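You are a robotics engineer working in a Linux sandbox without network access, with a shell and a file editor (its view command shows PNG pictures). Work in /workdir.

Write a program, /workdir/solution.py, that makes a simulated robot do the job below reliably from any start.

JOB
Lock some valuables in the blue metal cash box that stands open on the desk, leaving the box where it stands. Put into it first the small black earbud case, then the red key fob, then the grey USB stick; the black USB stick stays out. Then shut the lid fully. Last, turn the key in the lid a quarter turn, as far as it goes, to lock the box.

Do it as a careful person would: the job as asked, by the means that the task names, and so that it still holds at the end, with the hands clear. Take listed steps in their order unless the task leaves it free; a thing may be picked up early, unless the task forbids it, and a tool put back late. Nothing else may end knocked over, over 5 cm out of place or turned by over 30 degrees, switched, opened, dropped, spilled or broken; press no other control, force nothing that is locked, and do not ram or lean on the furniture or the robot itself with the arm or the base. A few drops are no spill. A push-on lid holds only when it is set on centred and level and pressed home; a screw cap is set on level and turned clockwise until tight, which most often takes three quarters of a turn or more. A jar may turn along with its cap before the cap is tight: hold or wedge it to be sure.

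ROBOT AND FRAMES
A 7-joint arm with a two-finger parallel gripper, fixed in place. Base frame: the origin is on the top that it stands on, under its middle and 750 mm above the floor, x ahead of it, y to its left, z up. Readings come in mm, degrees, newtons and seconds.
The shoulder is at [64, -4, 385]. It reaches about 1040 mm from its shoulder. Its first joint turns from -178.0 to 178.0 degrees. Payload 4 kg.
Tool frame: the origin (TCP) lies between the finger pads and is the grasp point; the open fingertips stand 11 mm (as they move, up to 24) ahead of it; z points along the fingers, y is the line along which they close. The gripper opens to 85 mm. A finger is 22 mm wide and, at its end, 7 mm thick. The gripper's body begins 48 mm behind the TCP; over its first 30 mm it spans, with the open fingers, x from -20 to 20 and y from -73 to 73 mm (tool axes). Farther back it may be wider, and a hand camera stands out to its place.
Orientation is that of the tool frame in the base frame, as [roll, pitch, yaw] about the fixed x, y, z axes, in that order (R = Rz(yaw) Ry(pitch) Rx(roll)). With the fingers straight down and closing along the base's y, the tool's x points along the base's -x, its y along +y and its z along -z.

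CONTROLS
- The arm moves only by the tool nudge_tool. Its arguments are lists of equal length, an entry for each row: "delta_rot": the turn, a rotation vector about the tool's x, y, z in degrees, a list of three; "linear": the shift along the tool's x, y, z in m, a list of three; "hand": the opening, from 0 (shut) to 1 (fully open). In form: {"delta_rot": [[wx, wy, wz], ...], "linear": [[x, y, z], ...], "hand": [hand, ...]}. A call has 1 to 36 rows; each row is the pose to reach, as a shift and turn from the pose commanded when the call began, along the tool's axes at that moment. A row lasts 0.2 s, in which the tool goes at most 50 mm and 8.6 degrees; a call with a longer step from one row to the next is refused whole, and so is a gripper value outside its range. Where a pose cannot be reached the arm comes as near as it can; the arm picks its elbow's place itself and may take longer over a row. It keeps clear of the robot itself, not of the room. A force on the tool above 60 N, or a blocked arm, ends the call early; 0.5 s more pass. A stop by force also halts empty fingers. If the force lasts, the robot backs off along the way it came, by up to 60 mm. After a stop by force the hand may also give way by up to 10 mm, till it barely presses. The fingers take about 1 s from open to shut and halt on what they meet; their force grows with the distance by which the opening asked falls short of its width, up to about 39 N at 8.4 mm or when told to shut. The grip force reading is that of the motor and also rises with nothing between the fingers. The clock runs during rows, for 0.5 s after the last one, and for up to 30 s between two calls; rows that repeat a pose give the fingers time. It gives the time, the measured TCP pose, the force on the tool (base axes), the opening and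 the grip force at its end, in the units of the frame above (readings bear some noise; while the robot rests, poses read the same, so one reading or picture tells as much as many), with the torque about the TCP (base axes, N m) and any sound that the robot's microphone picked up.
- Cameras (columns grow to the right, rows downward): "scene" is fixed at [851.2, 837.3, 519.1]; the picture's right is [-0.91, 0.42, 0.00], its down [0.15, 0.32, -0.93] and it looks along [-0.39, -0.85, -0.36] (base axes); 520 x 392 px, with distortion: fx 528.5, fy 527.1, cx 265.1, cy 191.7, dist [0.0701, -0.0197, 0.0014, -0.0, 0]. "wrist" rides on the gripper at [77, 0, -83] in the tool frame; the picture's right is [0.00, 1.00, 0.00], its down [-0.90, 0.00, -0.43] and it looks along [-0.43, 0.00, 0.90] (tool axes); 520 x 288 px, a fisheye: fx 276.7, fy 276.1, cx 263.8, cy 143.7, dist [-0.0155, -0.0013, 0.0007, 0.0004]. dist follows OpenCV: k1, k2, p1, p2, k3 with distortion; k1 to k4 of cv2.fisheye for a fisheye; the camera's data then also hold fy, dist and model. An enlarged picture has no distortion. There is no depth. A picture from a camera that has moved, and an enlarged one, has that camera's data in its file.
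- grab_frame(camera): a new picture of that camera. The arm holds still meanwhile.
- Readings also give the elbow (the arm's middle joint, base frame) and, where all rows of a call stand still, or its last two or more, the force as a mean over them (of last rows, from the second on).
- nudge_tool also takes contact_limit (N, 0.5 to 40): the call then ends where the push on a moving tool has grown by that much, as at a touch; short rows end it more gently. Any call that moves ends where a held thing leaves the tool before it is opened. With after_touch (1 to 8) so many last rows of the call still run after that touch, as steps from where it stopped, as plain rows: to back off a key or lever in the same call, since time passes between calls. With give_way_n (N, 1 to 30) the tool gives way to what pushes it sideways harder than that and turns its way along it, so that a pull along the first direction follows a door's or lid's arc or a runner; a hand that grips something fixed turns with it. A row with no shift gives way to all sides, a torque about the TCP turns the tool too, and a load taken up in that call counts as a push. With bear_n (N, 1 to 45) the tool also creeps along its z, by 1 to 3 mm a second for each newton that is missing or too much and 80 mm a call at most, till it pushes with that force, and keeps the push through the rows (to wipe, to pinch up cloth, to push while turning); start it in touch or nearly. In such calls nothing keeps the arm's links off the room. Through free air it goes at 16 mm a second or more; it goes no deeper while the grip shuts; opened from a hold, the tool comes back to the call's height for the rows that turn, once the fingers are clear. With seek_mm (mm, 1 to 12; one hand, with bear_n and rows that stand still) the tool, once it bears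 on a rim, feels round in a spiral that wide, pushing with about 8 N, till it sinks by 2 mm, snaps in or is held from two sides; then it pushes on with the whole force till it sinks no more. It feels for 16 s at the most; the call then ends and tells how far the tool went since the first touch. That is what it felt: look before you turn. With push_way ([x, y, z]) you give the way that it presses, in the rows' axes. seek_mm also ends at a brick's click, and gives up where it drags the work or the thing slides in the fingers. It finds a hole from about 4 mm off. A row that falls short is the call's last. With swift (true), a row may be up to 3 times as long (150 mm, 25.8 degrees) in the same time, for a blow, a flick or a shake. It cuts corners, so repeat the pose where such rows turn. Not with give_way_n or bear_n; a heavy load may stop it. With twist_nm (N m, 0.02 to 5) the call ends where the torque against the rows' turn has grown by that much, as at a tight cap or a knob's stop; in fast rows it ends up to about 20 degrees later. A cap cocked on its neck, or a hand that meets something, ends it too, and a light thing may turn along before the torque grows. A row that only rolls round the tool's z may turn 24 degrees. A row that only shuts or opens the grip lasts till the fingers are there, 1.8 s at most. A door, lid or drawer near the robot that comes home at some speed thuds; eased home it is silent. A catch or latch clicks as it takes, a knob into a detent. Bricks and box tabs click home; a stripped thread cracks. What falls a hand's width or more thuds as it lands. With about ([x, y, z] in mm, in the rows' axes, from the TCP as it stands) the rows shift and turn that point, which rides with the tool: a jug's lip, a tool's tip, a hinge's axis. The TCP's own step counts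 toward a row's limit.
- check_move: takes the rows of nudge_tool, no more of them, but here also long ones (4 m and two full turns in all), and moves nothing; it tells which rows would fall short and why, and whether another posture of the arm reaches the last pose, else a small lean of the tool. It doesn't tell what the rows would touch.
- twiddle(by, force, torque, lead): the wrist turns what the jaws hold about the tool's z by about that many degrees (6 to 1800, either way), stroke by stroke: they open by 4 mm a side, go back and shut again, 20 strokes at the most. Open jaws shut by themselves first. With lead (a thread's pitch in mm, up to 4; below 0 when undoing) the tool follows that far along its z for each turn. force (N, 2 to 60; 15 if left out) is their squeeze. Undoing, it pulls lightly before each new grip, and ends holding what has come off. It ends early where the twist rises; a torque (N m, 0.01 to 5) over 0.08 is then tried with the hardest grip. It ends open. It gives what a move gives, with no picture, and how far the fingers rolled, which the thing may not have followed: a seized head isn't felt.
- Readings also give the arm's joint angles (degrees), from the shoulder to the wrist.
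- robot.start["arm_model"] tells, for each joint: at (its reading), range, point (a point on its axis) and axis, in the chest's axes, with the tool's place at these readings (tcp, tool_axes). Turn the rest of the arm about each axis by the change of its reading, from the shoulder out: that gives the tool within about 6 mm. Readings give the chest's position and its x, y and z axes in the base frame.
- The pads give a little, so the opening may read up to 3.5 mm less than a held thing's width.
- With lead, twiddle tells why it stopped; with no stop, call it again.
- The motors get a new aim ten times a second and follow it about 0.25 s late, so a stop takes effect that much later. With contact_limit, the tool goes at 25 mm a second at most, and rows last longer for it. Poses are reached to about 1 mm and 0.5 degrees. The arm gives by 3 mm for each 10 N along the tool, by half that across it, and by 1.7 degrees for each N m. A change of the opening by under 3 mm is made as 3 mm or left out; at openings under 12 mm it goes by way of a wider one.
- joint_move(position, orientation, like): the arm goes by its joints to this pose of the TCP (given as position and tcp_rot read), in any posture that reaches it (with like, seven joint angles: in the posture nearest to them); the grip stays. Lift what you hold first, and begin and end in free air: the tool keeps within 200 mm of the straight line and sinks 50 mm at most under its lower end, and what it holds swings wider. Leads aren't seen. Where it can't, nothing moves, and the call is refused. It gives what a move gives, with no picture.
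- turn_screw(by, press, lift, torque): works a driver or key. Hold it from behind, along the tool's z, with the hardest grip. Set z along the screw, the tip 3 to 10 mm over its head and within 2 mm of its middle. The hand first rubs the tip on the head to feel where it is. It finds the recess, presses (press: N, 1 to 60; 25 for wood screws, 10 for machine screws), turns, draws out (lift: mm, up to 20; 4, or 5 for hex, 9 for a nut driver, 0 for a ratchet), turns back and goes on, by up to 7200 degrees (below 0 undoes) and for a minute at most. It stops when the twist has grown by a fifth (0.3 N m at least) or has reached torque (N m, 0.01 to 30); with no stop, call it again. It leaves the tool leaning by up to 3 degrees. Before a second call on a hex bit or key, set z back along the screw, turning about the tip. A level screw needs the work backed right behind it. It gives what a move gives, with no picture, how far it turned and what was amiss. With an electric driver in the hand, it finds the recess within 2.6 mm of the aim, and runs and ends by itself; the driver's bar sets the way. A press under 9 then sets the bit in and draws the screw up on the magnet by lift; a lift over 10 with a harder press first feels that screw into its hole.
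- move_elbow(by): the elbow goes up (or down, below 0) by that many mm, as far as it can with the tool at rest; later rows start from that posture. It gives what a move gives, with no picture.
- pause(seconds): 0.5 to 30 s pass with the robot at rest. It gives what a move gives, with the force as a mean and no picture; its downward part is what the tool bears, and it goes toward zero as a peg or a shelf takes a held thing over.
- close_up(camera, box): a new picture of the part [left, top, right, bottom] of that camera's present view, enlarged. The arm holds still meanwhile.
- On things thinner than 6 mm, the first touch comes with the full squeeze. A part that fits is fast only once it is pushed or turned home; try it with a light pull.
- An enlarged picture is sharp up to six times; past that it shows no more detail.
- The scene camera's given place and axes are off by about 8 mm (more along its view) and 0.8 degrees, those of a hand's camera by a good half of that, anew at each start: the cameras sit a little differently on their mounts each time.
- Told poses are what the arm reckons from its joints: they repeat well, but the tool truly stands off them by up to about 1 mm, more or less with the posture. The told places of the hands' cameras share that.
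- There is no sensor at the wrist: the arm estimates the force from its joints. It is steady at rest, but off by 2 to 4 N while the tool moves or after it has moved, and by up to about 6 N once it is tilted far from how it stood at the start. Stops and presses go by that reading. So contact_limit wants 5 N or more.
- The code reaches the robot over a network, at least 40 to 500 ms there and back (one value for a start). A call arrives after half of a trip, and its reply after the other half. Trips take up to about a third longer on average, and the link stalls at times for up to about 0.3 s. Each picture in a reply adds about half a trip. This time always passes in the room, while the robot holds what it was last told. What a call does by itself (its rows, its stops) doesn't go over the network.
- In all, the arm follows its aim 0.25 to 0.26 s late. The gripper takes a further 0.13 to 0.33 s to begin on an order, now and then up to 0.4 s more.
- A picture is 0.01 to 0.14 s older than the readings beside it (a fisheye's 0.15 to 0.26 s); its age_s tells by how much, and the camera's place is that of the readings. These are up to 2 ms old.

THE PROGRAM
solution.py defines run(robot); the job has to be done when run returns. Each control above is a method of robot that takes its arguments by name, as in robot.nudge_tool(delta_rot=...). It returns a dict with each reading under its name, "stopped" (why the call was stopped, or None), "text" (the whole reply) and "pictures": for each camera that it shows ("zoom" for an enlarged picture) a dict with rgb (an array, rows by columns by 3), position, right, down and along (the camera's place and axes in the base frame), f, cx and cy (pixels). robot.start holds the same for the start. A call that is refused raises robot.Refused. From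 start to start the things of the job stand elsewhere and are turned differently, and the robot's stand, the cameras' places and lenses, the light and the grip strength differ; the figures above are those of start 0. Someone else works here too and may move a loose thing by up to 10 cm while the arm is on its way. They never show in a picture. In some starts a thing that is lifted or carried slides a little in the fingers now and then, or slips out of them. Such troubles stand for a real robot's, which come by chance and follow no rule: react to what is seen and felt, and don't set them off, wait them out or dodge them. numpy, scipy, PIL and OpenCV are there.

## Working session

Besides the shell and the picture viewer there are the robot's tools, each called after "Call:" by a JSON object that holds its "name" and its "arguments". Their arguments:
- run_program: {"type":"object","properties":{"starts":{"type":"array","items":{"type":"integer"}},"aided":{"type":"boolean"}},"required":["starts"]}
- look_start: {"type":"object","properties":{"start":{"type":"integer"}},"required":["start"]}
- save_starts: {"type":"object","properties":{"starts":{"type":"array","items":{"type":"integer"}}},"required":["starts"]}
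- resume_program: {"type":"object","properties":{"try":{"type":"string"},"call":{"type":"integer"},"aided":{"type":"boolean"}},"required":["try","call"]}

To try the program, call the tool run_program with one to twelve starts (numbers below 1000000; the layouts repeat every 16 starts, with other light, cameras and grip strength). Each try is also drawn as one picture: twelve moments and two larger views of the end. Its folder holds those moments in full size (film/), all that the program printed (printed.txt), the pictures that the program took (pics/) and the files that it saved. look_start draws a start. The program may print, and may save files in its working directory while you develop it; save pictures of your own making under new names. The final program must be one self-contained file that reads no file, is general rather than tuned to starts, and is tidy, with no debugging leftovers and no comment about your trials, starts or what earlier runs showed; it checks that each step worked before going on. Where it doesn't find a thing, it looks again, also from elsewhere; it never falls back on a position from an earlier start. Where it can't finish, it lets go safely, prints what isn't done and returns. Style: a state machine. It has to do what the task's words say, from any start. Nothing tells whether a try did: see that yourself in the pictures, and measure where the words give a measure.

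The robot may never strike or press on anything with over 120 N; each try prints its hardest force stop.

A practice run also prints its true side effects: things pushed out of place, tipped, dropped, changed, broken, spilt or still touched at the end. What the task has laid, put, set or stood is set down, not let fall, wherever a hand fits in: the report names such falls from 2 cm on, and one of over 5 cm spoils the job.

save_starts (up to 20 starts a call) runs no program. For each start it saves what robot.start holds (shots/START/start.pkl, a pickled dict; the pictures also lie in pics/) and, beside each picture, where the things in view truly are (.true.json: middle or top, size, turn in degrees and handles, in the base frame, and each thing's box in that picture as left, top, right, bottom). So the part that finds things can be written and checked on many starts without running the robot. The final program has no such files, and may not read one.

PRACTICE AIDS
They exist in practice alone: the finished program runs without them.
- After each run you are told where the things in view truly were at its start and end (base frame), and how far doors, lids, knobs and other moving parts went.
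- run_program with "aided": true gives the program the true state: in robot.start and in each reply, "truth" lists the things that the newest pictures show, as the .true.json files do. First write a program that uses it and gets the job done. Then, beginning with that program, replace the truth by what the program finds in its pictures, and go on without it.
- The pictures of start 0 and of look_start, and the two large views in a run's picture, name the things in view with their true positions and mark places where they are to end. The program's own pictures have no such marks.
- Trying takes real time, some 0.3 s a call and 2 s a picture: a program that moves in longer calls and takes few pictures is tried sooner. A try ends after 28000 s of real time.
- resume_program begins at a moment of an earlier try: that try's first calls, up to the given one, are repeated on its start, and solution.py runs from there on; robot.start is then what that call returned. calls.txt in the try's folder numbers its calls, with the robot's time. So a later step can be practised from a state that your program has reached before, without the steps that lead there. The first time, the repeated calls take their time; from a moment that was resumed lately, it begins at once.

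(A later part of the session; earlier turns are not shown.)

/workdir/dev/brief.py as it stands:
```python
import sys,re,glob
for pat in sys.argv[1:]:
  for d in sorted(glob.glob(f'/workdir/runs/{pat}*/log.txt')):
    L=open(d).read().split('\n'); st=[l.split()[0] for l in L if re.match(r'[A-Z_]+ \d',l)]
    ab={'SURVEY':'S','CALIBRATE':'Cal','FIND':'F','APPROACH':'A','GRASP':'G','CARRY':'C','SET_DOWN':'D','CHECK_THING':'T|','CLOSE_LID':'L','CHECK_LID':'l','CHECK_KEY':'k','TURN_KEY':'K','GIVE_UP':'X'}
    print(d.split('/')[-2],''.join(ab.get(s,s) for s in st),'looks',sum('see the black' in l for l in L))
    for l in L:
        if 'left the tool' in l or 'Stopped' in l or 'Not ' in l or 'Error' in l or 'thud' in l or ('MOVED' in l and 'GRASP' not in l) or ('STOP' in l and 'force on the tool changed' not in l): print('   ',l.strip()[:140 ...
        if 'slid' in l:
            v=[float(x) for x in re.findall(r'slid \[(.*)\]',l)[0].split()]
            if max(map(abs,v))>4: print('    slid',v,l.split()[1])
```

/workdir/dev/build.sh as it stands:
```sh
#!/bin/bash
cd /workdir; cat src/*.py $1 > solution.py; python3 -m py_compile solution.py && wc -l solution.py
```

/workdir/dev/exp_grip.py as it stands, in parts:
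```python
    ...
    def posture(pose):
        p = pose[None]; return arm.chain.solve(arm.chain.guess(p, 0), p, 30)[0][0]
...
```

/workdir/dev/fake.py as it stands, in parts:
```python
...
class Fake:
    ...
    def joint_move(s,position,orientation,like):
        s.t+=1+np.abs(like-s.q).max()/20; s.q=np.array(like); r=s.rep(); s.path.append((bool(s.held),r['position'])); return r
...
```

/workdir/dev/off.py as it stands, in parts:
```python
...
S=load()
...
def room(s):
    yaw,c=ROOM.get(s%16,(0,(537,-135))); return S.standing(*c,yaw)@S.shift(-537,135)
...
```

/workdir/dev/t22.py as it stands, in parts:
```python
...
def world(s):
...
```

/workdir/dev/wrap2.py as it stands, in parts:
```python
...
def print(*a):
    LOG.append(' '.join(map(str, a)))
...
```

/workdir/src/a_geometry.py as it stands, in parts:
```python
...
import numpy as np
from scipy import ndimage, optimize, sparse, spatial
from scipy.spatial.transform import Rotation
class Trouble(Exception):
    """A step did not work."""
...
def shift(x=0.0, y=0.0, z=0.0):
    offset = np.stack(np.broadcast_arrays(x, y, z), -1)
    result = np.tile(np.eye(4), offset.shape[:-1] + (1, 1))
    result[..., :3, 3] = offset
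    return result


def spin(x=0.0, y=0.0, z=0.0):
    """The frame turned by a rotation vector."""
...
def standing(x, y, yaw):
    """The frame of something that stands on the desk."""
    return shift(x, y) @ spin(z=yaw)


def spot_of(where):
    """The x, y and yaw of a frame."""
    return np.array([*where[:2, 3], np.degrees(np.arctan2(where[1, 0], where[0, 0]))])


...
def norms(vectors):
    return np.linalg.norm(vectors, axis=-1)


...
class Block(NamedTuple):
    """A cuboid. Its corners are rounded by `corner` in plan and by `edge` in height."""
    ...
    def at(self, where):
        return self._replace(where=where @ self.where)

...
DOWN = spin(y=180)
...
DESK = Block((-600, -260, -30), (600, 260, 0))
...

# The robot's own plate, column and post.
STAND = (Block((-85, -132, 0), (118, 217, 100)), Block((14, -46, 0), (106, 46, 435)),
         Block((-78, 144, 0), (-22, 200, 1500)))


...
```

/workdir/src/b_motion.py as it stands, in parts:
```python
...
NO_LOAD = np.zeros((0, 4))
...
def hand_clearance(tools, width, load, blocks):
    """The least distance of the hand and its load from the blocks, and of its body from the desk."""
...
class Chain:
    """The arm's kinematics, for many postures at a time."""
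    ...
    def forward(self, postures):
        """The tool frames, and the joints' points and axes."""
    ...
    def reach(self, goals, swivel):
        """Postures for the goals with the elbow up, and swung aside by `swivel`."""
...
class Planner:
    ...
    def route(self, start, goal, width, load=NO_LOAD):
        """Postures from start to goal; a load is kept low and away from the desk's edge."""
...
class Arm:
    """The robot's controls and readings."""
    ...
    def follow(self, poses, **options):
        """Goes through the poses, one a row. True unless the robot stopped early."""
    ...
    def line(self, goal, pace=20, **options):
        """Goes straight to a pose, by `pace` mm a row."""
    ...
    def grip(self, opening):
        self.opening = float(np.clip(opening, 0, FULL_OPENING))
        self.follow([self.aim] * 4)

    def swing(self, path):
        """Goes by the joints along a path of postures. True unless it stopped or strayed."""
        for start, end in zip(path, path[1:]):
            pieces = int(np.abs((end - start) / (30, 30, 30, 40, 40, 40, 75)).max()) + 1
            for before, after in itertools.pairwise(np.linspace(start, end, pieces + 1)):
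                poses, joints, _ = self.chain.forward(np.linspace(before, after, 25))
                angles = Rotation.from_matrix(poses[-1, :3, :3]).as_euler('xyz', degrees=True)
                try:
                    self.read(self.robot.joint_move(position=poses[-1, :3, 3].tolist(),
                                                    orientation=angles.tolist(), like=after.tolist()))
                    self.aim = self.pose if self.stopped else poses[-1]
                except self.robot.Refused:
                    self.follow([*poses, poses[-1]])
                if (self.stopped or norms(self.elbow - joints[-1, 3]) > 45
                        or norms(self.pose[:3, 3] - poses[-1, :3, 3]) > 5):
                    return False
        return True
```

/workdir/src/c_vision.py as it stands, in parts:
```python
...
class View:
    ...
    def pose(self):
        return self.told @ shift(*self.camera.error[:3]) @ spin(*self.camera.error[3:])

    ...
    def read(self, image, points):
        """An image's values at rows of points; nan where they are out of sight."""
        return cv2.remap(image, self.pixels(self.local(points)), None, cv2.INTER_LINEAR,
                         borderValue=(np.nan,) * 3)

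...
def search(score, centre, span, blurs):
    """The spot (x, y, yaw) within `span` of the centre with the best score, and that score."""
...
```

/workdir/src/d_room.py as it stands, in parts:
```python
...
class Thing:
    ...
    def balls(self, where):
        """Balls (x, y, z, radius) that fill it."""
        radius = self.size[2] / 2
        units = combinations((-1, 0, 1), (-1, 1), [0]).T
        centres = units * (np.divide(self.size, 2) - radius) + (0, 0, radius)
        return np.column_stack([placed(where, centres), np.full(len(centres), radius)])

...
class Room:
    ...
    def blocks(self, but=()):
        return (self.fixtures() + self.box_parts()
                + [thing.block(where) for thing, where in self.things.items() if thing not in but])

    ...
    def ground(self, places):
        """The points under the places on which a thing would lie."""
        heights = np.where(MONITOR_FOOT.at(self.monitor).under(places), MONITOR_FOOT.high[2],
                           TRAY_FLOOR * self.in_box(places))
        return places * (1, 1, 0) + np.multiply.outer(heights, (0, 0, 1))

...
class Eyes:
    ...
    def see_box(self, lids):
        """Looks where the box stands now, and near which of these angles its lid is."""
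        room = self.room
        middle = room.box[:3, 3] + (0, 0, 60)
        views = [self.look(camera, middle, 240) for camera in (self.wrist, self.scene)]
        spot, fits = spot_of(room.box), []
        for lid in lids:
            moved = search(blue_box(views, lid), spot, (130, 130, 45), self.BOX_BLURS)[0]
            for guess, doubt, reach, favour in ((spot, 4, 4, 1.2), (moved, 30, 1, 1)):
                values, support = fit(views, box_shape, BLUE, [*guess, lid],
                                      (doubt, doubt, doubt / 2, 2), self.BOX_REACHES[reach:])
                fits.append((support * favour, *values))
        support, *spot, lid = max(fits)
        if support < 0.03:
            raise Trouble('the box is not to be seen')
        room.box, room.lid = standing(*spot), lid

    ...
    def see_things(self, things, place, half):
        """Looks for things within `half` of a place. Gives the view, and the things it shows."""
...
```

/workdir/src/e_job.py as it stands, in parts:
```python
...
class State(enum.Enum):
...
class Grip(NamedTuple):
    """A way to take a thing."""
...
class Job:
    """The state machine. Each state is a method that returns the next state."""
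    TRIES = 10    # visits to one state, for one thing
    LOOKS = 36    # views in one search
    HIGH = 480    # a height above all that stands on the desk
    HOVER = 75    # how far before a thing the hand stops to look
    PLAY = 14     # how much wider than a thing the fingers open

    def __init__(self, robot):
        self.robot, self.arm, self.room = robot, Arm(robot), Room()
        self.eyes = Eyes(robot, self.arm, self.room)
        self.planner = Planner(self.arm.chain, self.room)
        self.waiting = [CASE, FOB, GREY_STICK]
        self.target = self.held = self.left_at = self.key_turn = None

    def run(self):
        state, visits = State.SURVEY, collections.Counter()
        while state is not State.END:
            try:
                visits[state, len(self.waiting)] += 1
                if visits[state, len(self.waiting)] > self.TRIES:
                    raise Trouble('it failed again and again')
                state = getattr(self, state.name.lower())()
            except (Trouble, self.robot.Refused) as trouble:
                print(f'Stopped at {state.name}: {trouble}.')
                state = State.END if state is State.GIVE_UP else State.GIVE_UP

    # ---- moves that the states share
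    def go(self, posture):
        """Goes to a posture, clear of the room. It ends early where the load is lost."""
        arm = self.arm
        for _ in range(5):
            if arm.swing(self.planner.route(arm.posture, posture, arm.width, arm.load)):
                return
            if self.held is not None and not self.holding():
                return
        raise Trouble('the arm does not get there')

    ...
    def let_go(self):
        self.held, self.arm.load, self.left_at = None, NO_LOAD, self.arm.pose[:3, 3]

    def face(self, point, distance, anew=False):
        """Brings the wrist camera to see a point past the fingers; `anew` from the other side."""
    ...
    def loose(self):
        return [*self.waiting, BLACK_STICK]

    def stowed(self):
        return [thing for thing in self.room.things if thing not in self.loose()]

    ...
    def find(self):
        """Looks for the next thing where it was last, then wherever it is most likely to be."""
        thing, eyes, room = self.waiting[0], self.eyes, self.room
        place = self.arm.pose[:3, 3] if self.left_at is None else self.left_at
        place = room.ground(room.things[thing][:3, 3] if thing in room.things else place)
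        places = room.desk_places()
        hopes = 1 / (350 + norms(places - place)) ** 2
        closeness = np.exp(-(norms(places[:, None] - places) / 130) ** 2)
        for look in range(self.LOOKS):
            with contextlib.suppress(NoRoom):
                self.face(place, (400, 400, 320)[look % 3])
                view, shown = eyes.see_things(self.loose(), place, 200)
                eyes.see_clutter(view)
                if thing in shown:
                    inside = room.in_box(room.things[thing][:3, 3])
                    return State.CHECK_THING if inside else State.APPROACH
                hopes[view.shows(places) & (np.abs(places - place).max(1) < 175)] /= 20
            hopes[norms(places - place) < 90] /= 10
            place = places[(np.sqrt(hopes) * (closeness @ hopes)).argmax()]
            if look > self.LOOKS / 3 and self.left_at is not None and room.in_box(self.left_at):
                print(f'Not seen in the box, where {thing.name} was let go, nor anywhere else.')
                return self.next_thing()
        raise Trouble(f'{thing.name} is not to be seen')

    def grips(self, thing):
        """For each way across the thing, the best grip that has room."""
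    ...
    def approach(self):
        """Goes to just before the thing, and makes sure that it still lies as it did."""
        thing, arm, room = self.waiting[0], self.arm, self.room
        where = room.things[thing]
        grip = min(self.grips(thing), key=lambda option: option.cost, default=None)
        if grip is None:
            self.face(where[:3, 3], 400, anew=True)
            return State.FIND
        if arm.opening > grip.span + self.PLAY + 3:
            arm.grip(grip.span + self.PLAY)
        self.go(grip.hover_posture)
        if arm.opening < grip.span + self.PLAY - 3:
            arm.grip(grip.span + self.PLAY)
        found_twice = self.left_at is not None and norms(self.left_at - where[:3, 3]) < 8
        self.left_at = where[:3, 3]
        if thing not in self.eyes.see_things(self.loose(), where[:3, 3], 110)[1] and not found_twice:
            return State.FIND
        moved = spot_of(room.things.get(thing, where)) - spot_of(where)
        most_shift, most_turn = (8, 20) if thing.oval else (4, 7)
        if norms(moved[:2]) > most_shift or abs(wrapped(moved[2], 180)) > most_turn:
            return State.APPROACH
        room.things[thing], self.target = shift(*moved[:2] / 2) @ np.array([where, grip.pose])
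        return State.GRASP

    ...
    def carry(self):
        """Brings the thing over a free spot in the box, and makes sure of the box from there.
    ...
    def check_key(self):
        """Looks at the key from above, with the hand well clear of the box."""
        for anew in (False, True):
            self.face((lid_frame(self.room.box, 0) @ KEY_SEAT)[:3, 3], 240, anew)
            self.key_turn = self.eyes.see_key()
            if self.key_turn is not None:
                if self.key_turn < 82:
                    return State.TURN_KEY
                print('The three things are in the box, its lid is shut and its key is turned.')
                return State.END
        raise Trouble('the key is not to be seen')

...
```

Call:
{"name": "run_program", "arguments": {"starts": [37], "aided": true}}

```text
start 37: the program ran to its end; ended at 110 s after 36 calls; force stops 0; side effects: none; picture: runs/030_start37/film.png
truly, at the start (base frame, mm): earbud case middle [744.0, 32.0, 13.0], turned -161.0 degrees; cash box middle [384.0, 85.0, 30.0], turned -81.0 degrees; key fob middle [615.0, 120.0, 6.0], turned -138.0 degrees; USB stick middle [180.0, -222.0, 4.0], turned 180.0 degrees; cash box lid middle [478.0, 99.0, 138.0], turned to 100.0 degrees (shut 0.0, open 100.0); cash box key middle [501.0, 103.0, 178.0], turned to 90.0 degrees (shut 0.0, open 90.0); monitor middle [537.0, -135.0, 211.0], turned 180.0 degrees; coin middle [397.0, 72.0, 5.0], turned -85.0 degrees; coin middle [404.0, 30.0, 6.0], turned -78.0 degrees; coin middle [393.0, 118.0, 5.0], turned -79.0 degrees; coin middle [346.0, 66.0, 5.0], turned -77.0 degrees; coin middle [384.0, 163.0, 6.0], turned -77.0 degrees; coin middle [349.0, 18.0, 5.0], turned -86.0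 degrees; coin middle [330.0, 114.0, 5.0], turned -77.0 degrees; coin middle [323.0, 153.0, 6.0], turned -86.0 degrees
truly, at the end (base frame, mm): earbud case middle [744.0, 32.0, 13.0], turned -161.0 degrees; cash box middle [384.0, 85.0, 30.0], turned -81.0 degrees; key fob middle [615.0, 120.0, 6.0], turned -138.0 degrees; USB stick middle [180.0, -222.0, 4.0], turned 180.0 degrees; cash box lid middle [478.0, 99.0, 138.0], turned to 100.0 degrees (shut 0.0, open 100.0); cash box key middle [501.0, 103.0, 178.0], turned to 90.0 degrees (shut 0.0, open 90.0); monitor middle [537.0, -135.0, 211.0], turned 180.0 degrees; coin middle [330.0, 114.0, 5.0], turned -77.0 degrees; coin middle [393.0, 118.0, 5.0], turned -79.0 degrees; coin middle [346.0, 66.0, 5.0], turned -77.0 degrees; coin middle [397.0, 72.0, 5.0], turned -85.0 degrees; coin middle [323.0, 153.0, 6.0], turned -86.0 degrees; coin middle [384.0, 163.0, 6.0], turned -77.0 degrees; coin middle [404.0, 30.0, 6.0], turned -78.0 degrees; coin middle [349.0, 18.0, 5.0], turned -86.0 degrees
truly, parts that move: cash box lid turns from 0 (shut) to 100 (open) degrees: 100 at the start, 100 to 100 on the way, 100 at the end; cash box key turns from 0 (shut) to 90 (open) degrees: 90 at the start, 90 to 90 on the way, 90 at the end; desk drawer key turns from 0 (shut) to 90 (open) degrees: 0 at the start, 0 to 0 on the way, 0 at the end
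```

```bash
cd /workdir && cat runs/030_start37/log.txt
```

```text
490 0 True [ -9. -23.  -4. 108.  -2.  95.  95.] elbow [-105.   20.  772.] tcp [209.  -0. 490.] None
490 -20 True [-11. -23.   5. 108.   2.  95.  86.] elbow [-103.   27.  772.] tcp [201. -51. 490.] None
490 -45 True [-10. -26.  17. 108.   7.  96.  72.] elbow [-118.   26.  765.] tcp [ 166. -107.  489.] None
490 20 True [ 20. -23.   0. 108.   0.  95.  90.] elbow [-91. -62. 773.] tcp [201.  51. 490.] None
490 45 True [ 32. -23.  -7. 108.  -2.  95.  97.] elbow [-77. -91. 772.] tcp [166. 106. 490.] None
490 80 True [ -31.   31. -147.  107.   16.   99.   53.] elbow [ 234. -126.  747.] tcp [ 87. 147. 490.] None
350 80 True [ 77. -19.  -2. 132.  -0.  67.  91.] elbow [  34. -137.  782.] tcp [ 86. 148. 350.] None
350 45 True [ 42. -20.  -2. 132.  -1.  67.  92.] elbow [-41. -97. 781.] tcp [166. 106. 350.] None
350 20 True [ 19. -20.  -0. 132.  -0.  67.  91.] elbow [-72. -51. 781.] tcp [200.  51. 350.] None
```

```bash
cd /workdir && cat > dev/probe1.py <<'E'

def run(robot):
    job = Job(robot); arm = job.arm; ch = arm.chain
    arm.line(shift(z=110) @ arm.aim)
    out = []
    for z, b, roll in ((475, 0, 60), (475, 0, 20), (475, 0, 0), (475, 0, -20), (475, -15, -20), (475, 0, -60), (475, 45, 0), (350, 45, 0), (250, 45, 0), (350, 45, 90), (350, 45, 170), (600, 45, 0)):
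        F = standing(60, 0, b)
        P = lambda r: F @ shift(r, 0, z) @ spin(z=roll - 180) @ DOWN
        ok = arm.swing([arm.posture, ch.reach(P(320)[None], 0)[0]])
        arm.line(P(110), 6)
        gap = hand_clearance(arm.pose[None], 85, NO_LOAD, STAND)
        out.append(f'{z} {b} {roll} {ok} {arm.posture.round()} r {norms(arm.pose[:2, 3] - (60, 0)):.0f} gap {gap.round()} tcp {arm.pose[:3, 3].round()} {str(arm.stopped)[:200]}')
        arm.line(P(320), 20)
    open('log.txt', 'w').write('\n'.join(out))
E
dev/build.sh dev/probe1.py
```

```text
1367 solution.py
```

Call:
{"name": "run_program", "arguments": {"starts": [37], "aided": true}}

```text
start 37: the program ran to its end; ended at 180 s after 43 calls; force stops 0; side effects: none; picture: runs/031_start37/film.png
truly, at the start (base frame, mm): earbud case middle [744.0, 32.0, 13.0], turned -161.0 degrees; cash box middle [384.0, 85.0, 30.0], turned -81.0 degrees; key fob middle [615.0, 120.0, 6.0], turned -138.0 degrees; USB stick middle [180.0, -222.0, 4.0], turned 180.0 degrees; cash box lid middle [478.0, 99.0, 138.0], turned to 100.0 degrees (shut 0.0, open 100.0); cash box key middle [501.0, 103.0, 178.0], turned to 90.0 degrees (shut 0.0, open 90.0); monitor middle [537.0, -135.0, 211.0], turned 180.0 degrees; coin middle [397.0, 72.0, 5.0], turned -85.0 degrees; coin middle [404.0, 30.0, 6.0], turned -78.0 degrees; coin middle [393.0, 118.0, 5.0], turned -79.0 degrees; coin middle [346.0, 66.0, 5.0], turned -77.0 degrees; coin middle [384.0, 163.0, 6.0], turned -77.0 degrees; coin middle [349.0, 18.0, 5.0], turned -86.0 degrees; coin middle [330.0, 114.0, 5.0], turned -77.0 degrees; coin middle [323.0, 153.0, 6.0], turned -86.0 degrees
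truly, at the end (base frame, mm): earbud case middle [744.0, 32.0, 13.0], turned -161.0 degrees; cash box middle [384.0, 85.0, 30.0], turned -81.0 degrees; key fob middle [615.0, 120.0, 6.0], turned -138.0 degrees; USB stick middle [180.0, -222.0, 4.0], turned 180.0 degrees; cash box lid middle [478.0, 99.0, 138.0], turned to 100.0 degrees (shut 0.0, open 100.0); cash box key middle [501.0, 103.0, 178.0], turned to 90.0 degrees (shut 0.0, open 90.0)
truly, parts that move: cash box lid turns from 0 (shut) to 100 (open) degrees: 100 at the start, 100 to 100 on the way, 100 at the end; cash box key turns from 0 (shut) to 90 (open) degrees: 90 at the start, 90 to 90 on the way, 90 at the end; desk drawer key turns from 0 (shut) to 90 (open) degrees: 0 at the start, 0 to 0 on the way, 0 at the end; desk drawer slides from 0 (shut) to 320 (open) mm: 0 at the start, 0 to 0 on the way, 0 at the end
```

```bash
cd /workdir && cat runs/031_start37/log.txt
```

```text
475 0 60 True [-10. -29.  -4. 113.  -2.  96.  67.] r 110 gap [35.] tcp [170.   0. 474.] None
475 0 20 True [ -8. -29.  -3. 113.  -1.  96.  26.] r 110 gap [49.] tcp [170.   0. 475.] None
475 0 0 True [ -1. -29.  -0. 113.  -0.  96.   1.] r 110 gap [62.] tcp [170.   0. 475.] None
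475 0 -20 True [ -1. -29.  -0. 113.  -0.  96. -19.] r 110 gap [49.] tcp [170.   0. 475.] None
475 -15 -20 True [-12. -29.   2. 113.   1.  96. -22.] r 110 gap [42.] tcp [166. -29. 475.] None
475 0 -60 True [ -2. -29.  -0. 113.  -0.  96. -58.] r 110 gap [34.] tcp [170.   0. 474.] None
475 45 0 True [ 19. -30. -10. 113.  -5.  96.  17.] r 110 gap [64.] tcp [138.  78. 475.] None
350 45 0 True [ 42. -26.  -1. 135.  -1.  71.   2.] r 110 gap [-10.] tcp [138.  78. 350.] None
250 45 0 True [  9.  -5. -32. 145.  -4.  39.   7.] r 162 gap [33.] tcp [174. 115. 250.] None
350 45 90 True [ 44. -23.  -0. 134.   0.  69.  90.] r 128 gap [-6.] tcp [151.  91. 350.] None
350 45 170 True [ 57. -25.   7. 135.   3.  70. 163.] r 120 gap [-8.] tcp [146.  85. 350.] None
600 45 0 True [ 42. -24.  -1.  87.  -0. 116.   2.] r 110 gap [99.] tcp [138.  78. 600.] None
```

```bash
cd /workdir && cat > dev/probe1.py <<'E'

def run(robot):
    print(robot.start['text'])
    print(robot.start['stopped'])
E
dev/build.sh dev/probe1.py
```

```text
1357 solution.py
```

Call:
{"name": "resume_program", "arguments": {"try": "027_start37", "call": 93, "aided": true}}

```text
start 37: the simulator could not run this start; take another
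```

Call:
{"name": "resume_program", "arguments": {"try": "runs/027_start37", "call": 92, "aided": true}}

```text
start 37: the program ran to its end; ended at 231 s after 0 calls; force stops 0; side effects: none; picture: runs/033_start37/film.png
truly, at the start (base frame, mm): earbud case middle [744.0, 32.0, 13.0], turned -161.0 degrees; cash box middle [384.0, 85.0, 30.0], turned -81.0 degrees; key fob middle [615.0, 120.0, 6.0], turned -138.0 degrees; USB stick middle [180.0, -222.0, 4.0], turned 180.0 degrees; cash box lid middle [478.0, 99.0, 138.0], turned to 100.0 degrees (shut 0.0, open 100.0); cash box key middle [501.0, 103.0, 178.0], turned to 90.0 degrees (shut 0.0, open 90.0); monitor middle [537.0, -135.0, 211.0], turned 180.0 degrees; coin middle [397.0, 72.0, 5.0], turned -85.0 degrees; coin middle [404.0, 30.0, 6.0], turned -78.0 degrees; coin middle [393.0, 118.0, 5.0], turned -79.0 degrees; coin middle [346.0, 66.0, 5.0], turned -77.0 degrees; coin middle [384.0, 163.0, 6.0], turned -77.0 degrees; coin middle [349.0, 18.0, 5.0], turned -86.0 degrees; coin middle [330.0, 114.0, 5.0], turned -77.0 degrees; coin middle [323.0, 153.0, 6.0], turned -86.0 degrees
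truly, at the end (base frame, mm): earbud case middle [379.0, 111.0, 19.0], turned -120.0 degrees; cash box middle [384.0, 85.0, 30.0], turned -81.0 degrees; key fob middle [390.0, 30.0, 12.0], turned -82.0 degrees; USB stick middle [180.0, -222.0, 4.0], turned 180.0 degrees; cash box lid middle [478.0, 99.0, 138.0], turned to 100.0 degrees (shut 0.0, open 100.0); cash box key middle [501.0, 103.0, 178.0], turned to 90.0 degrees (shut 0.0, open 90.0); monitor middle [537.0, -135.0, 211.0], turned 180.0 degrees
truly, parts that move: cash box lid turns from 0 (shut) to 100 (open) degrees: 100 at the start, 100 to 100 on the way, 100 at the end; cash box key turns from 0 (shut) to 90 (open) degrees: 90 at the start, 90 to 90 on the way, 90 at the end; desk drawer key turns from 0 (shut) to 90 (open) degrees: 0 at the start, 0 to 0 on the way, 0 at the end; desk drawer slides from 0 (shut) to 320 (open) mm: 0 at the start, 0 to 0 on the way, 0 at the end
time_s: 230.6
position: [297.4, 37.9, 471.2]
tcp_rot: [-172.1, -3.2, -0.5]
ft_force: [-0.3, 1.3, 0.1]
wrist_torque: [-0.3, -0.02, -0.21]
grip_width: 85.2
grip_force: 0.1
joint angles: [-12.8, -12.8, -8.2, 105.9, -10.0, 84.3, 5.2]
elbow: [-33.1, 16.1, 795.0]
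joints allow a turn about the tool's z of: [0.0, -180.0]
chest position: [0.0, -0.1, 384.7]
chest axes: [[1.0, 0.0, 0.0], [0.0, 1.0, 0.0], [0.0, 0.0, 1.0]]
None
```

```bash
cd /workdir && ls runs | tail -5
```

```text
029_start37
030_start37
031_start37
032_start37
033_start37
```

```bash
cd /workdir && cat > dev/probe1.py <<'E'

def run(robot):
    import pickle
    ch = Chain(robot.start) if 'arm_model' in robot.start else None
    out = []
    def say(r): out.append(f"{r['position']} {r['tcp_rot']} {r['joint angles']} {r['elbow']} {r['ft_force']} {r['stopped']}")
    for pos, rot, like in (([300, 8, 475], [180, 0, -5], [-10, -11, -2, 104, -2, 87, -5]), ([294, -30, 475], [180, 0, -14], [-13, -11, -2, 104, -2, 87, -21]), ([280, -70, 475], [180, 0, -50], [-18, -11, 0, 104, 0, 87, -35]), ([280, -70, 475], [180, 0, 20], [-18, -11, 0, 104, 0, 87, 35])):
        try: say(robot.joint_move(position=pos, orientation=rot, like=like))
        except robot.Refused as e: out.append(str(e))
    for lin, rot in (((0, .04, 0), (0, 0, 0)), ((0, -.04, 0), (0, 0, 0)), ((0, 0, 0), (0, 0, 60)), ((0, 0, 0), (0, 0, -60))):
        out.append(robot.check_move(delta_rot=[rot], linear=[lin], hand=[1])['text'][:400])
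    print('\n'.join(out))
E
dev/build.sh dev/probe1.py
```

```text
1365 solution.py
```

Call:
{"name": "resume_program", "arguments": {"try": "runs/027_start37", "call": 92, "aided": true}}

```text
start 37: the program ran to its end; ended at 234 s after 8 calls; force stops 0; side effects: none; picture: runs/034_start37/film.png
truly, at the start (base frame, mm): earbud case middle [744.0, 32.0, 13.0], turned -161.0 degrees; cash box middle [384.0, 85.0, 30.0], turned -81.0 degrees; key fob middle [615.0, 120.0, 6.0], turned -138.0 degrees; USB stick middle [180.0, -222.0, 4.0], turned 180.0 degrees; cash box lid middle [478.0, 99.0, 138.0], turned to 100.0 degrees (shut 0.0, open 100.0); cash box key middle [501.0, 103.0, 178.0], turned to 90.0 degrees (shut 0.0, open 90.0); monitor middle [537.0, -135.0, 211.0], turned 180.0 degrees; coin middle [397.0, 72.0, 5.0], turned -85.0 degrees; coin middle [404.0, 30.0, 6.0], turned -78.0 degrees; coin middle [393.0, 118.0, 5.0], turned -79.0 degrees; coin middle [346.0, 66.0, 5.0], turned -77.0 degrees; coin middle [384.0, 163.0, 6.0], turned -77.0 degrees; coin middle [349.0, 18.0, 5.0], turned -86.0 degrees; coin middle [330.0, 114.0, 5.0], turned -77.0 degrees; coin middle [323.0, 153.0, 6.0], turned -86.0 degrees
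truly, at the end (base frame, mm): earbud case middle [379.0, 111.0, 19.0], turned -120.0 degrees; cash box middle [384.0, 85.0, 30.0], turned -81.0 degrees; key fob middle [390.0, 30.0, 12.0], turned -82.0 degrees; USB stick middle [180.0, -222.0, 4.0], turned 180.0 degrees; cash box lid middle [478.0, 99.0, 138.0], turned to 100.0 degrees (shut 0.0, open 100.0); cash box key middle [501.0, 103.0, 178.0], turned to 90.0 degrees (shut 0.0, open 90.0); monitor middle [537.0, -135.0, 211.0], turned 180.0 degrees
truly, parts that move: cash box lid turns from 0 (shut) to 100 (open) degrees: 100 at the start, 100 to 100 on the way, 100 at the end; cash box key turns from 0 (shut) to 90 (open) degrees: 90 at the start, 90 to 90 on the way, 90 at the end
[299.6, 8.4, 475.0] [-179.9, -0.1, -4.9] [-6.8, -10.2, -6.5, 102.7, -1.3, 87.3, -4.4] [-15.1, 2.8, 799.1] [-0.6, 1.2, 0.8] None
[293.6, -30.0, 474.5] [-179.8, 0.0, -13.9] [-2.7, -10.9, 4.0, 103.5, 0.5, 87.4, -7.3] [-20.0, -1.9, 798.0] [0.1, 0.1, 0.8] None
it found no way there; nothing moved
it found no way there; nothing moved
every row is in reach
every row is in reach
every row is in reach
every row is in reach
```

```bash
cd /workdir && cat > dev/probe1.py <<'E'

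def run(robot):
    print(robot.start['text'])
    arm = Arm.__new__(Arm); arm.robot = robot; arm.read(robot.start); arm.aim = arm.pose; arm.opening = 85
    for d in ((0, -40, 0), (0, -40, 0), (0, 0, 30), (0, -40, 0)):
        arm.line(shift(*d) @ arm.aim, 5); print(arm.pose[:3, 3], arm.posture, arm.elbow, arm.stopped)
E
dev/build.sh dev/probe1.py
```

```text
1359 solution.py
```

Call:
{"name": "resume_program", "arguments": {"try": "runs/027_start37", "call": 94, "aided": true}}

```text
start 37: the program ran to its end; ended at 241 s after 4 calls; force stops 0; side effects: none; picture: runs/035_start37/film.png
truly, at the start (base frame, mm): earbud case middle [744.0, 32.0, 13.0], turned -161.0 degrees; cash box middle [384.0, 85.0, 30.0], turned -81.0 degrees; key fob middle [615.0, 120.0, 6.0], turned -138.0 degrees; USB stick middle [180.0, -222.0, 4.0], turned 180.0 degrees; cash box lid middle [478.0, 99.0, 138.0], turned to 100.0 degrees (shut 0.0, open 100.0); cash box key middle [501.0, 103.0, 178.0], turned to 90.0 degrees (shut 0.0, open 90.0); monitor middle [537.0, -135.0, 211.0], turned 180.0 degrees; coin middle [397.0, 72.0, 5.0], turned -85.0 degrees; coin middle [404.0, 30.0, 6.0], turned -78.0 degrees; coin middle [393.0, 118.0, 5.0], turned -79.0 degrees; coin middle [346.0, 66.0, 5.0], turned -77.0 degrees; coin middle [384.0, 163.0, 6.0], turned -77.0 degrees; coin middle [349.0, 18.0, 5.0], turned -86.0 degrees; coin middle [330.0, 114.0, 5.0], turned -77.0 degrees; coin middle [323.0, 153.0, 6.0], turned -86.0 degrees
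truly, at the end (base frame, mm): earbud case middle [379.0, 111.0, 19.0], turned -120.0 degrees; cash box middle [384.0, 85.0, 30.0], turned -81.0 degrees; key fob middle [390.0, 30.0, 12.0], turned -82.0 degrees; USB stick middle [180.0, -222.0, 4.0], turned 180.0 degrees; cash box lid middle [478.0, 99.0, 138.0], turned to 100.0 degrees (shut 0.0, open 100.0); cash box key middle [501.0, 103.0, 178.0], turned to 90.0 degrees (shut 0.0, open 90.0); monitor middle [537.0, -135.0, 211.0], turned 180.0 degrees
truly, parts that move: cash box lid turns from 0 (shut) to 100 (open) degrees: 100 at the start, 100 to 100 on the way, 100 at the end; cash box key turns from 0 (shut) to 90 (open) degrees: 90 at the start, 90 to 90 on the way, 90 at the end
time_s: 234.9
position: [292.9, -33.0, 475.4]
tcp_rot: [-178.3, 0.2, -33.4]
ft_force: [-0.3, -0.2, 1.1]
wrist_torque: [0.05, -0.08, -0.05]
grip_width: 85.2
grip_force: 0.1
joint angles: [-13.4, -11.1, -2.2, 103.4, -2.0, 87.3, -22.0]
elbow: [-20.1, 14.1, 798.0]
joints allow a turn about the tool's z of: [0.0, -210.0]
chest position: [0.0, -0.1, 384.7]
chest axes: [[1.0, 0.0, 0.0], [0.0, 1.0, 0.0], [0.0, 0.0, 1.0]]
stops so far: 2
stopped in row 11: the arm was blocked (arm near the robot's body); the commanded pose is now the measured one
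[292.8 -35.2 475.3] [-13.5 -11.1  -1.9 103.4  -2.   87.3 -21.6] [-20.1  14.1 798. ] stopped in row 2: the arm was blocked (arm near the robot's body); the commanded pose is now the measured one
[292.7 -35.2 475.4] [-13.5 -11.1  -1.9 103.4  -2.   87.2 -21.6] [-20.1  14.1 798. ] stopped in row 1: the arm was blocked (arm near the robot's body); the commanded pose is now the measured one
[292.4 -35.1 505.8] [-13.4 -11.1  -1.7  97.9  -2.   92.7 -21.8] [-20.1  14.1 798. ] None
[292.6 -75.2 505.5] [-15.6  -9.8   3.7  97.   -1.   92.6 -14.2] [-10.   13.9 800.2] None
```

```bash
cd /workdir && python3 - <<'E'
import re
p='src/a_geometry.py'; s=open(p).read()
s=s.replace('''# The robot's own plate, column and post.
STAND = (Block((-85, -132, 0), (118, 217, 100)), Block((14, -46, 0), (106, 46, 435)),
         Block((-78, 144, 0), (-22, 200, 1500)))
''','''# The robot's own plate, column and post, and the berth that the elbow has to give the post.
STAND = (Block((-85, -132, 0), (118, 217, 100)), Block((14, -46, 0), (106, 46, 435)),
         Block((-78, 144, 0), (-22, 200, 700)),
         Block((-88, -88, 700), (88, 88, 1500), where=standing(-50, 172, 20)))
''')
open(p,'w').write(s)
p='src/e_job.py'; s=open(p).read()
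s=s.replace('''            if arm.swing(self.planner.route(arm.posture, posture, arm.width, arm.load)):
                return
            if self.held''','''            if arm.swing(self.planner.route(arm.posture, posture, arm.width, arm.load)):
                return
            if arm.stopped:
                arm.line(shift(z=30) @ arm.aim, contact_limit=10)
            if self.held''')
open(p,'w').write(s)
E
cat dev/t33.py; cat > dev/t44.py <<'E'
from t22 import *
# routes for every layout: to each thing and on to the box; nearest the elbow comes to the post's axis
for s in map(int,sys.argv[1:]):
    job=world(s); arm=job.arm; ch=arm.chain; rec=[]
    def swing(path):
        P=np.vstack([np.linspace(a,b,30) for a,b in zip(path,path[1:])]); T,J,_=ch.forward(P)
        g=S.hand_clearance(T,arm.width,arm.load,job.room.blocks()).min()
        rec.append('%d/%d/%d'%(S.norms(J[:,3,:2]-(-50,172)).min(),g,T[:,2,3].max())); arm.posture=path[-1]; arm.pose=arm.aim=T[-1]; return True
    arm.swing=swing; arm.grip=lambda w:(setattr(arm,'width',w),setattr(arm,'opening',w))
    arm.posture=ch.reach((S.standing(60,0,S.spot_of(job.room.desk)[2])@S.shift(360,0,480)@S.spin(z=-90)@S.DOWN)[None],0)[0]; arm.pose=ch.forward(arm.posture[None])[0][0]
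    job.eyes.see_box=lambda *a:None; t=time.time()
    try:
      for th in list(job.waiting):
        if th not in job.room.things: job.waiting=job.waiting[1:]; continue
        w=job.room.things[th]; job.face(w[:3,3],400)
        g=min(job.grips(th),key=lambda g:g.cost); arm.grip(g.span+14); job.go(g.hover_posture); arm.grip(g.span)
        job.held=np.linalg.inv(g.pose)@w; arm.load=th.balls(job.held); del job.room.things[th]
        job.carry(); job.room.things[th]=job.target@job.held; job.let_go(); job.face(job.room.box[:3,3]+(0,0,20),300); job.waiting=job.waiting[1:]; rec.append('|')
    except S.Trouble as e: rec.append(str(e))
    print(s,*rec,'%.0fs'%(time.time()-t),flush=True)
E
cd dev; (OMP_NUM_THREADS=1 python3 t44.py 0 1 2 3 4 5 6 7 > /tmp/a.txt 2>&1 & OMP_NUM_THREADS=1 python3 t44.py 8 9 10 11 12 13 14 15 > /tmp/b.txt 2>&1; wait); cat /tmp/a.txt /tmp/b.txt
```

```text
from t22 import *
from t25 import carry
def show(s,job,goal,t1):
    arm=job.arm; ch=arm.chain
    t=time.process_time(); P=job.planner.route(arm.posture,goal,arm.width,arm.load); t=time.process_time()-t
    Q=np.vstack([np.linspace(a,b,20) for a,b in zip(P,P[1:])]); T=ch.forward(Q)[0]; B=job.room.blocks(); R=np.linalg.inv(room(s))
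    print(s,'cpu %.1f %.1f'%(t1,t),'maxz %.0f len %.0f hand %.0f arm %.0f'%(T[:,2,3].max(),S.norms(np.diff(T[:,:3,3],axis=0)).sum(),S.hand_clearance(T,arm.width,arm.load,B).min(),ch.clearance(Q,B).min()),(R@ch.forward(P)[0])[:,:3,3].round().astype(int).tolist(),flush=True)
for s in map(int,sys.argv[2:]):
    job=world(s); arm=job.arm; th={'c':S.CASE,'s':S.GREY_STICK}[sys.argv[1]]
    if th not in job.room.things: continue
    g=min(job.grips(th),key=lambda g:g.cost)
    job.held=np.linalg.inv(g.pose)@job.room.things.pop(th); arm.load=th.balls(job.held); arm.width=g.span; arm.posture=g.hover_posture; arm.pose=arm.chain.forward(arm.posture[None])[0][0]
    if th is S.GREY_STICK:
        job.waiting=[th]; job.room.things[S.CASE]=job.room.box@S.shift(-56,0,5)@S.spin(z=90); job.room.things[S.FOB]=job.room.box@S.shift(56,0,5)
    goal=[]; job.go=goal.append; job.eyes.see_box=lambda *a:None
    t=time.process_time(); job.carry(); show(s,job,goal[0],time.process_time()-t)
0 236/44/479 453/56/302 406/17/110 406/25/222 | 403/80/302 403/66/302 399/25/136 331/30/222 | 257/30/501 283/19/302 237/14/396 405/38/222 | 11s
1 236/39/479 386/45/302 396/17/108 366/29/222 | 366/49/302 373/66/302 365/22/138 294/31/222 | 213/30/503 286/19/302 212/18/275 294/36/222 | 13s
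2 236/33/480 303/16/302 394/12/161 308/29/222 | 308/63/302 476/34/302 344/14/174 284/30/222 | 242/17/497 293/19/302 196/14/270 284/36/222 | 14s
3 236/85/480 447/45/278 407/23/228 306/27/222 | 306/62/345 433/51/302 398/23/272 317/30/222 | 210/31/552 289/19/302 232/12/268 325/38/222 | 14s
4 250/95/480 463/56/302 428/12/108 334/29/222 | 334/90/302 371/66/302 433/18/128 321/32/222 | 212/20/462 271/19/302 221/19/259 326/37/222 | 13s
5 236/46/480 407/56/302 345/27/282 279/29/222 | 279/30/302 339/43/302 352/17/262 279/30/222 | 225/31/533 285/19/302 219/14/288 256/38/222 | 13s
6 236/78/479 340/56/302 383/25/120 352/29/222 | 352/49/302 403/66/302 335/30/140 276/30/222 | 250/28/564 278/19/302 208/14/306 351/39/222 | 14s
7 236/46/479 430/44/278 407/26/138 358/26/222 | 358/67/302 455/64/302 382/27/130 358/30/222 | 238/25/503 293/19/302 215/16/414 414/38/222 | 14s
8 241/127/480 570/54/302 455/24/122 389/24/257 | 395/78/302 413/66/302 448/28/124 383/30/222 | 215/26/527 274/7/302 251/7/269 394/32/222 | 11s
9 236/40/479 357/23/302 331/19/127 267/34/222 | 267/103/302 314/66/302 314/16/115 256/30/222 | 198/28/544 246/19/302 200/18/477 304/38/222 | 14s
10 236/57/479 437/27/302 366/26/128 349/29/222 | 338/61/302 338/48/302 385/23/112 319/30/222 | 227/32/502 285/19/302 213/14/258 308/39/222 | 13s
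11 241/68/479 496/53/278 490/24/113 395/30/222 | 395/66/302 410/66/302 458/27/139 397/30/222 | 245/24/516 258/19/302 208/17/305 386/28/222 | 13s
12 236/39/479 385/48/302 404/29/136 377/29/222 | 377/60/302 451/65/302 368/32/134 270/33/222 | 220/26/599 264/19/302 220/13/495 382/38/222 | 13s
13 236/87/480 388/56/302 350/27/123 346/29/222 | 346/61/302 451/66/302 382/25/116 302/30/222 | 220/24/493 237/19/302 225/19/475 347/38/222 | 13s
14 236/61/479 356/53/314 335/26/284 266/26/222 | 266/45/332 330/43/302 335/16/244 293/30/222 | 196/17/484 294/19/302 185/12/384 299/46/222 | 16s
15 236/54/479 503/40/302 343/21/112 273/29/222 | 273/49/302 369/29/302 359/26/117 284/43/222 | 222/25/546 278/19/302 222/13/378 314/21/222 | 13s
```

```bash
cd /workdir && sed -i 's/Block((-88, -88, 700), (88, 88, 1500), where=standing(-50, 172, 20))/Block((-72, -72, 700), (72, 72, 1500), where=standing(-50, 172, 20))/' src/a_geometry.py && cd dev; (OMP_NUM_THREADS=1 python3 t44.py 0 1 2 3 4 5 6 7 > /tmp/a.txt 2>&1 & OMP_NUM_THREADS=1 python3 t44.py 8 9 10 11 12 13 14 15 > /tmp/b.txt 2>&1; wait); cat /tmp/a.txt /tmp/b.txt | cut -d'|' -f3; grep -h -A12 "^CARRY" ../runs/027_start3[2-8]/log.txt | grep "18.0" | grep via | cut -c1-40 | tr '\n' ' '
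```

```text
 196/20/490 283/19/302 185/16/414 405/38/222 
 201/28/530 286/19/302 199/16/312 255/38/222 
 213/27/557 293/19/302 237/12/250 262/36/222 
 195/22/538 289/19/302 222/13/273 325/38/222 
 237/24/533 271/19/302 199/13/268 326/37/222 
 190/24/520 285/19/302 208/14/249 256/38/222 
 233/28/499 278/19/302 219/14/307 351/39/222 
 236/21/499 293/19/302 208/19/440 414/38/222 
 215/26/527 274/7/302 251/7/269 394/32/222 
 198/28/544 246/19/302 204/15/444 245/37/222 
 188/30/499 285/19/302 204/19/431 365/38/222 
 205/25/532 258/19/302 249/16/270 386/28/222 
 187/24/475 264/19/302 220/17/497 382/38/222 
 174/23/495 237/19/302 261/15/478 347/38/222 
 208/18/464 263/19/302 224/14/248 299/44/222 
 183/29/475 278/19/302 200/19/286 308/21/222 
     via [ 167. -156.  163.] 18.0 271.4      via [ 178. -135.  215.] 18.0 273.4      via [ 156. -137.  259.] 18.0 275.2      via [ 132. -133.  328.] 18.0 277.3      via [258.  41. 351.] 18.0 285.9      via [340.  50. 249.] 18.0 289.4      via [377.  69. 128.] 18.0 292.9      via [  48. -192.  170.] 18.0 253.3      via [  23. -143.  223.] 18.0 255.9      via [  63. -127.  239.] 18.0 257.6      via [  85. -127.  260.] 18.0 259.3      via [234. -63. 252.] 18.0 262.4      via [264. -55. 207.] 18.0 266.2      via [282. -52. 159.] 18.0 270.1      via [289. -53. 111.] 18.0 273.9 
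```

```bash
cd /workdir && python3 - <<'E'
import glob,re
for f in sorted(glob.glob('runs/02[67]*/log.txt')):
    z=[float(m[1].split()[2]) for l in open(f) if (m:=re.search(r'via \[(.*?)\] ([\d.]+)',l)) and 14<float(m[2])<22]
    print(f.split('/')[1],max(z) if z else None,end='; ')
E
grep -h "left the tool" runs/02*/log.txt | cut -c1-120
```

```text
026_start14 263.0; 026_start18 269.0; 026_start19 297.0; 026_start21 265.0; 026_start22 316.0; 026_start23 287.0; 026_start25 433.0; 026_start26 410.0; 026_start27 288.0; 026_start30 390.0; 026_start31 310.0; 026_start41 None; 027_start32 407.0; 027_start33 340.0; 027_start34 351.0; 027_start35 277.0; 027_start36 260.0; 027_start37 None; 027_start38 269.0; 027_start41 430.0;    STOP 83 joint_move [560.3, 110.1, 151.3] [0.1, 0.0, 1.2] 0.0 the held thing left the tool; the commanded pose is now 
   STOP 76 joint_move [603.0, 67.7, 111.4] [-0.4, 0.2, -1.3] 0.0 the held thing left the tool; the commanded pose is now
   STOP 37 joint_move [481.9, 120.3, 141.3] [-2.1, 1.8, -2.5] 19.2 the held thing left the tool; the commanded pose is n
   STOP 61 joint_move [624.2, 30.5, 102.4] [-1.5, -1.0, 1.0] 0.0 the held thing left the tool; the commanded pose is now
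```

```bash
cd /workdir && awk 'length>100{print FILENAME":"FNR": "$0}' src/*.py; python3 -m pyflakes --version; python3 -m flake8 --version; python3 --version; grep -n "optimize" src/*.py
```

```text
src/b_motion.py:39:     """The least distance of the hand and its load from the blocks, and of its body from the desk."""
src/b_motion.py:301:                                                     orientation=angles.tolist(), like=after.tolist()))
src/d_room.py:201:             where, likeness = max((locate(view, thing, room.desk[:3, 3], 620, 2.5, DESK.at(room.desk))
src/e_job.py:214:                 yield Grip(cost + abs(across) / (12 if thing.oval else 1), span, poses[best], posture)
src/e_job.py:231:         if thing not in self.eyes.see_things(self.loose(), where[:3, 3], 110)[1] and not found_twice:
src/e_job.py:282:             if thing in eyes.see_things([thing, *self.stowed()], room.ground(room.box[:3, 3]), 125)[1]:
Python 3.13.15
src/a_geometry.py:16:from scipy import ndimage, optimize, sparse, spatial
python3.13: No module named pyflakes
python3.13: No module named flake8
```

```bash
cd /workdir && python3 - <<'E'
def sub(p,*pairs):
    s=open(p).read()
    for a,b in pairs:
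        assert s.count(a)==1,(p,a,s.count(a))
        s=s.replace(a,b)
    open(p,'w').write(s)
sub('src/a_geometry.py',('ndimage, optimize, sparse','ndimage, sparse'))
sub('src/b_motion.py',
('"""The least distance of the hand and its load from the blocks, and of its body from the desk."""',
 '"""How near the hand and its load come to the blocks, and its body to the desk."""'),
('''                angles = Rotation.from_matrix(poses[-1, :3, :3]).as_euler('xyz', degrees=True)
                try:
                    self.read(self.robot.joint_move(position=poses[-1, :3, 3].tolist(),
                                                    orientation=angles.tolist(), like=after.tolist()))
                    self.aim = self.pose if self.stopped else poses[-1]
                except self.robot.Refused:
                    self.follow([*poses, poses[-1]])
''','''                try:
                    self.joint_move(poses[-1], after)
                except self.robot.Refused:
                    self.follow([*poses, poses[-1]])
'''),
('''    def swing(self, path):
''','''    def joint_move(self, pose, posture):
        angles = Rotation.from_matrix(pose[:3, :3]).as_euler('xyz', degrees=True)
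        self.read(self.robot.joint_move(position=pose[:3, 3].tolist(), orientation=angles.tolist(),
                                        like=posture.tolist()))
        self.aim = self.pose if self.stopped else pose

    def swing(self, path):
'''))
sub('src/d_room.py',
('''        room = self.room
        self.desk_views += [view.without''','''        room, top = self.room, DESK.at(self.room.desk)
        self.desk_views += [view.without'''),
('620, 2.5, DESK.at(room.desk))','620, 2.5, top)'))
sub('src/e_job.py',
('''    TRIES = 10    # visits to one state, for one thing
''','''    TRIES = 12    # visits to one state, for one thing; one that ends in trouble counts as four
'''),
('''        state, visits = State.SURVEY, collections.Counter()
        while state is not State.END:
            try:
                visits[state, len(self.waiting)] += 1
                if visits[state, len(self.waiting)] > self.TRIES:
                    raise Trouble('it failed again and again')
                state = getattr(self, state.name.lower())()
            except (Trouble, self.robot.Refused) as trouble:
                print(f'Stopped at {state.name}: {trouble}.')
                state = State.END if state is State.GIVE_UP else State.GIVE_UP
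''','''        """Runs the states. One that ends in trouble is begun anew while it has tries left."""
        state, tries = State.SURVEY, collections.Counter()
        while state is not State.END:
            step = state, len(self.waiting)
            if tries[step] >= self.TRIES:
                print(f'Stopped at {state.name}: it failed again and again.')
                state = State.END if state is State.GIVE_UP else State.GIVE_UP
                continue
            try:
                state = getattr(self, state.name.lower())()
                tries[step] += 1
            except (Trouble, self.robot.Refused, np.linalg.LinAlgError) as trouble:
                print(f'Trouble at {state.name}: {trouble}.')
                tries[step] += 4
'''),
('''        raise Trouble(f'{thing.name} is not to be seen')
''','''        print(f'Stopped at FIND: {thing.name} is not to be seen.')
        return State.GIVE_UP
'''),
('''                yield Grip(cost + abs(across) / (12 if thing.oval else 1), span, poses[best], posture)
''','''                cost += abs(across) / (12 if thing.oval else 1)
                yield Grip(cost, span, poses[best], posture)
'''),
('''        """Goes to just before the thing, and makes sure that it still lies as it did."""
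''','''        """Goes to just before the thing, and makes sure that it still lies as it did.

        If it doesn't show from there, its place is trusted only once FIND has given it twice.
        """
'''),
('''        if thing not in self.eyes.see_things(self.loose(), where[:3, 3], 110)[1] and not found_twice:
''','''        _, shown = self.eyes.see_things(self.loose(), where[:3, 3], 110)
        if thing not in shown and not found_twice:
'''),
('''            if thing in eyes.see_things([thing, *self.stowed()], room.ground(room.box[:3, 3]), 125)[1]:
''','''            _, shown = eyes.see_things([thing, *self.stowed()], room.ground(room.box[:3, 3]), 125)
            if thing in shown:
'''),
("print('The three things are in the box, its lid is shut and its key is turned.')","print('The lid is shut and the key is turned.')"),
('''        self.target = self.held = self.left_at = self.key_turn = None
''','''        self.target = None    # the tool's pose for taking a thing or for laying it down
        self.held = None      # the held thing's frame, in the tool frame
        self.left_at = None   # where the hand last had to do with the next thing
        self.key_turn = None  # how far the key was last seen to be turned
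'''))
sub('dev/brief.py',("'Stopped' in l or","'Stopped' in l or 'Trouble' in l or 'REFUSED' in l or"))
E
awk 'length>100{print FILENAME":"FNR": "$0}' src/*.py; dev/build.sh dev/wrap2.py
```

```text
1453 solution.py
```

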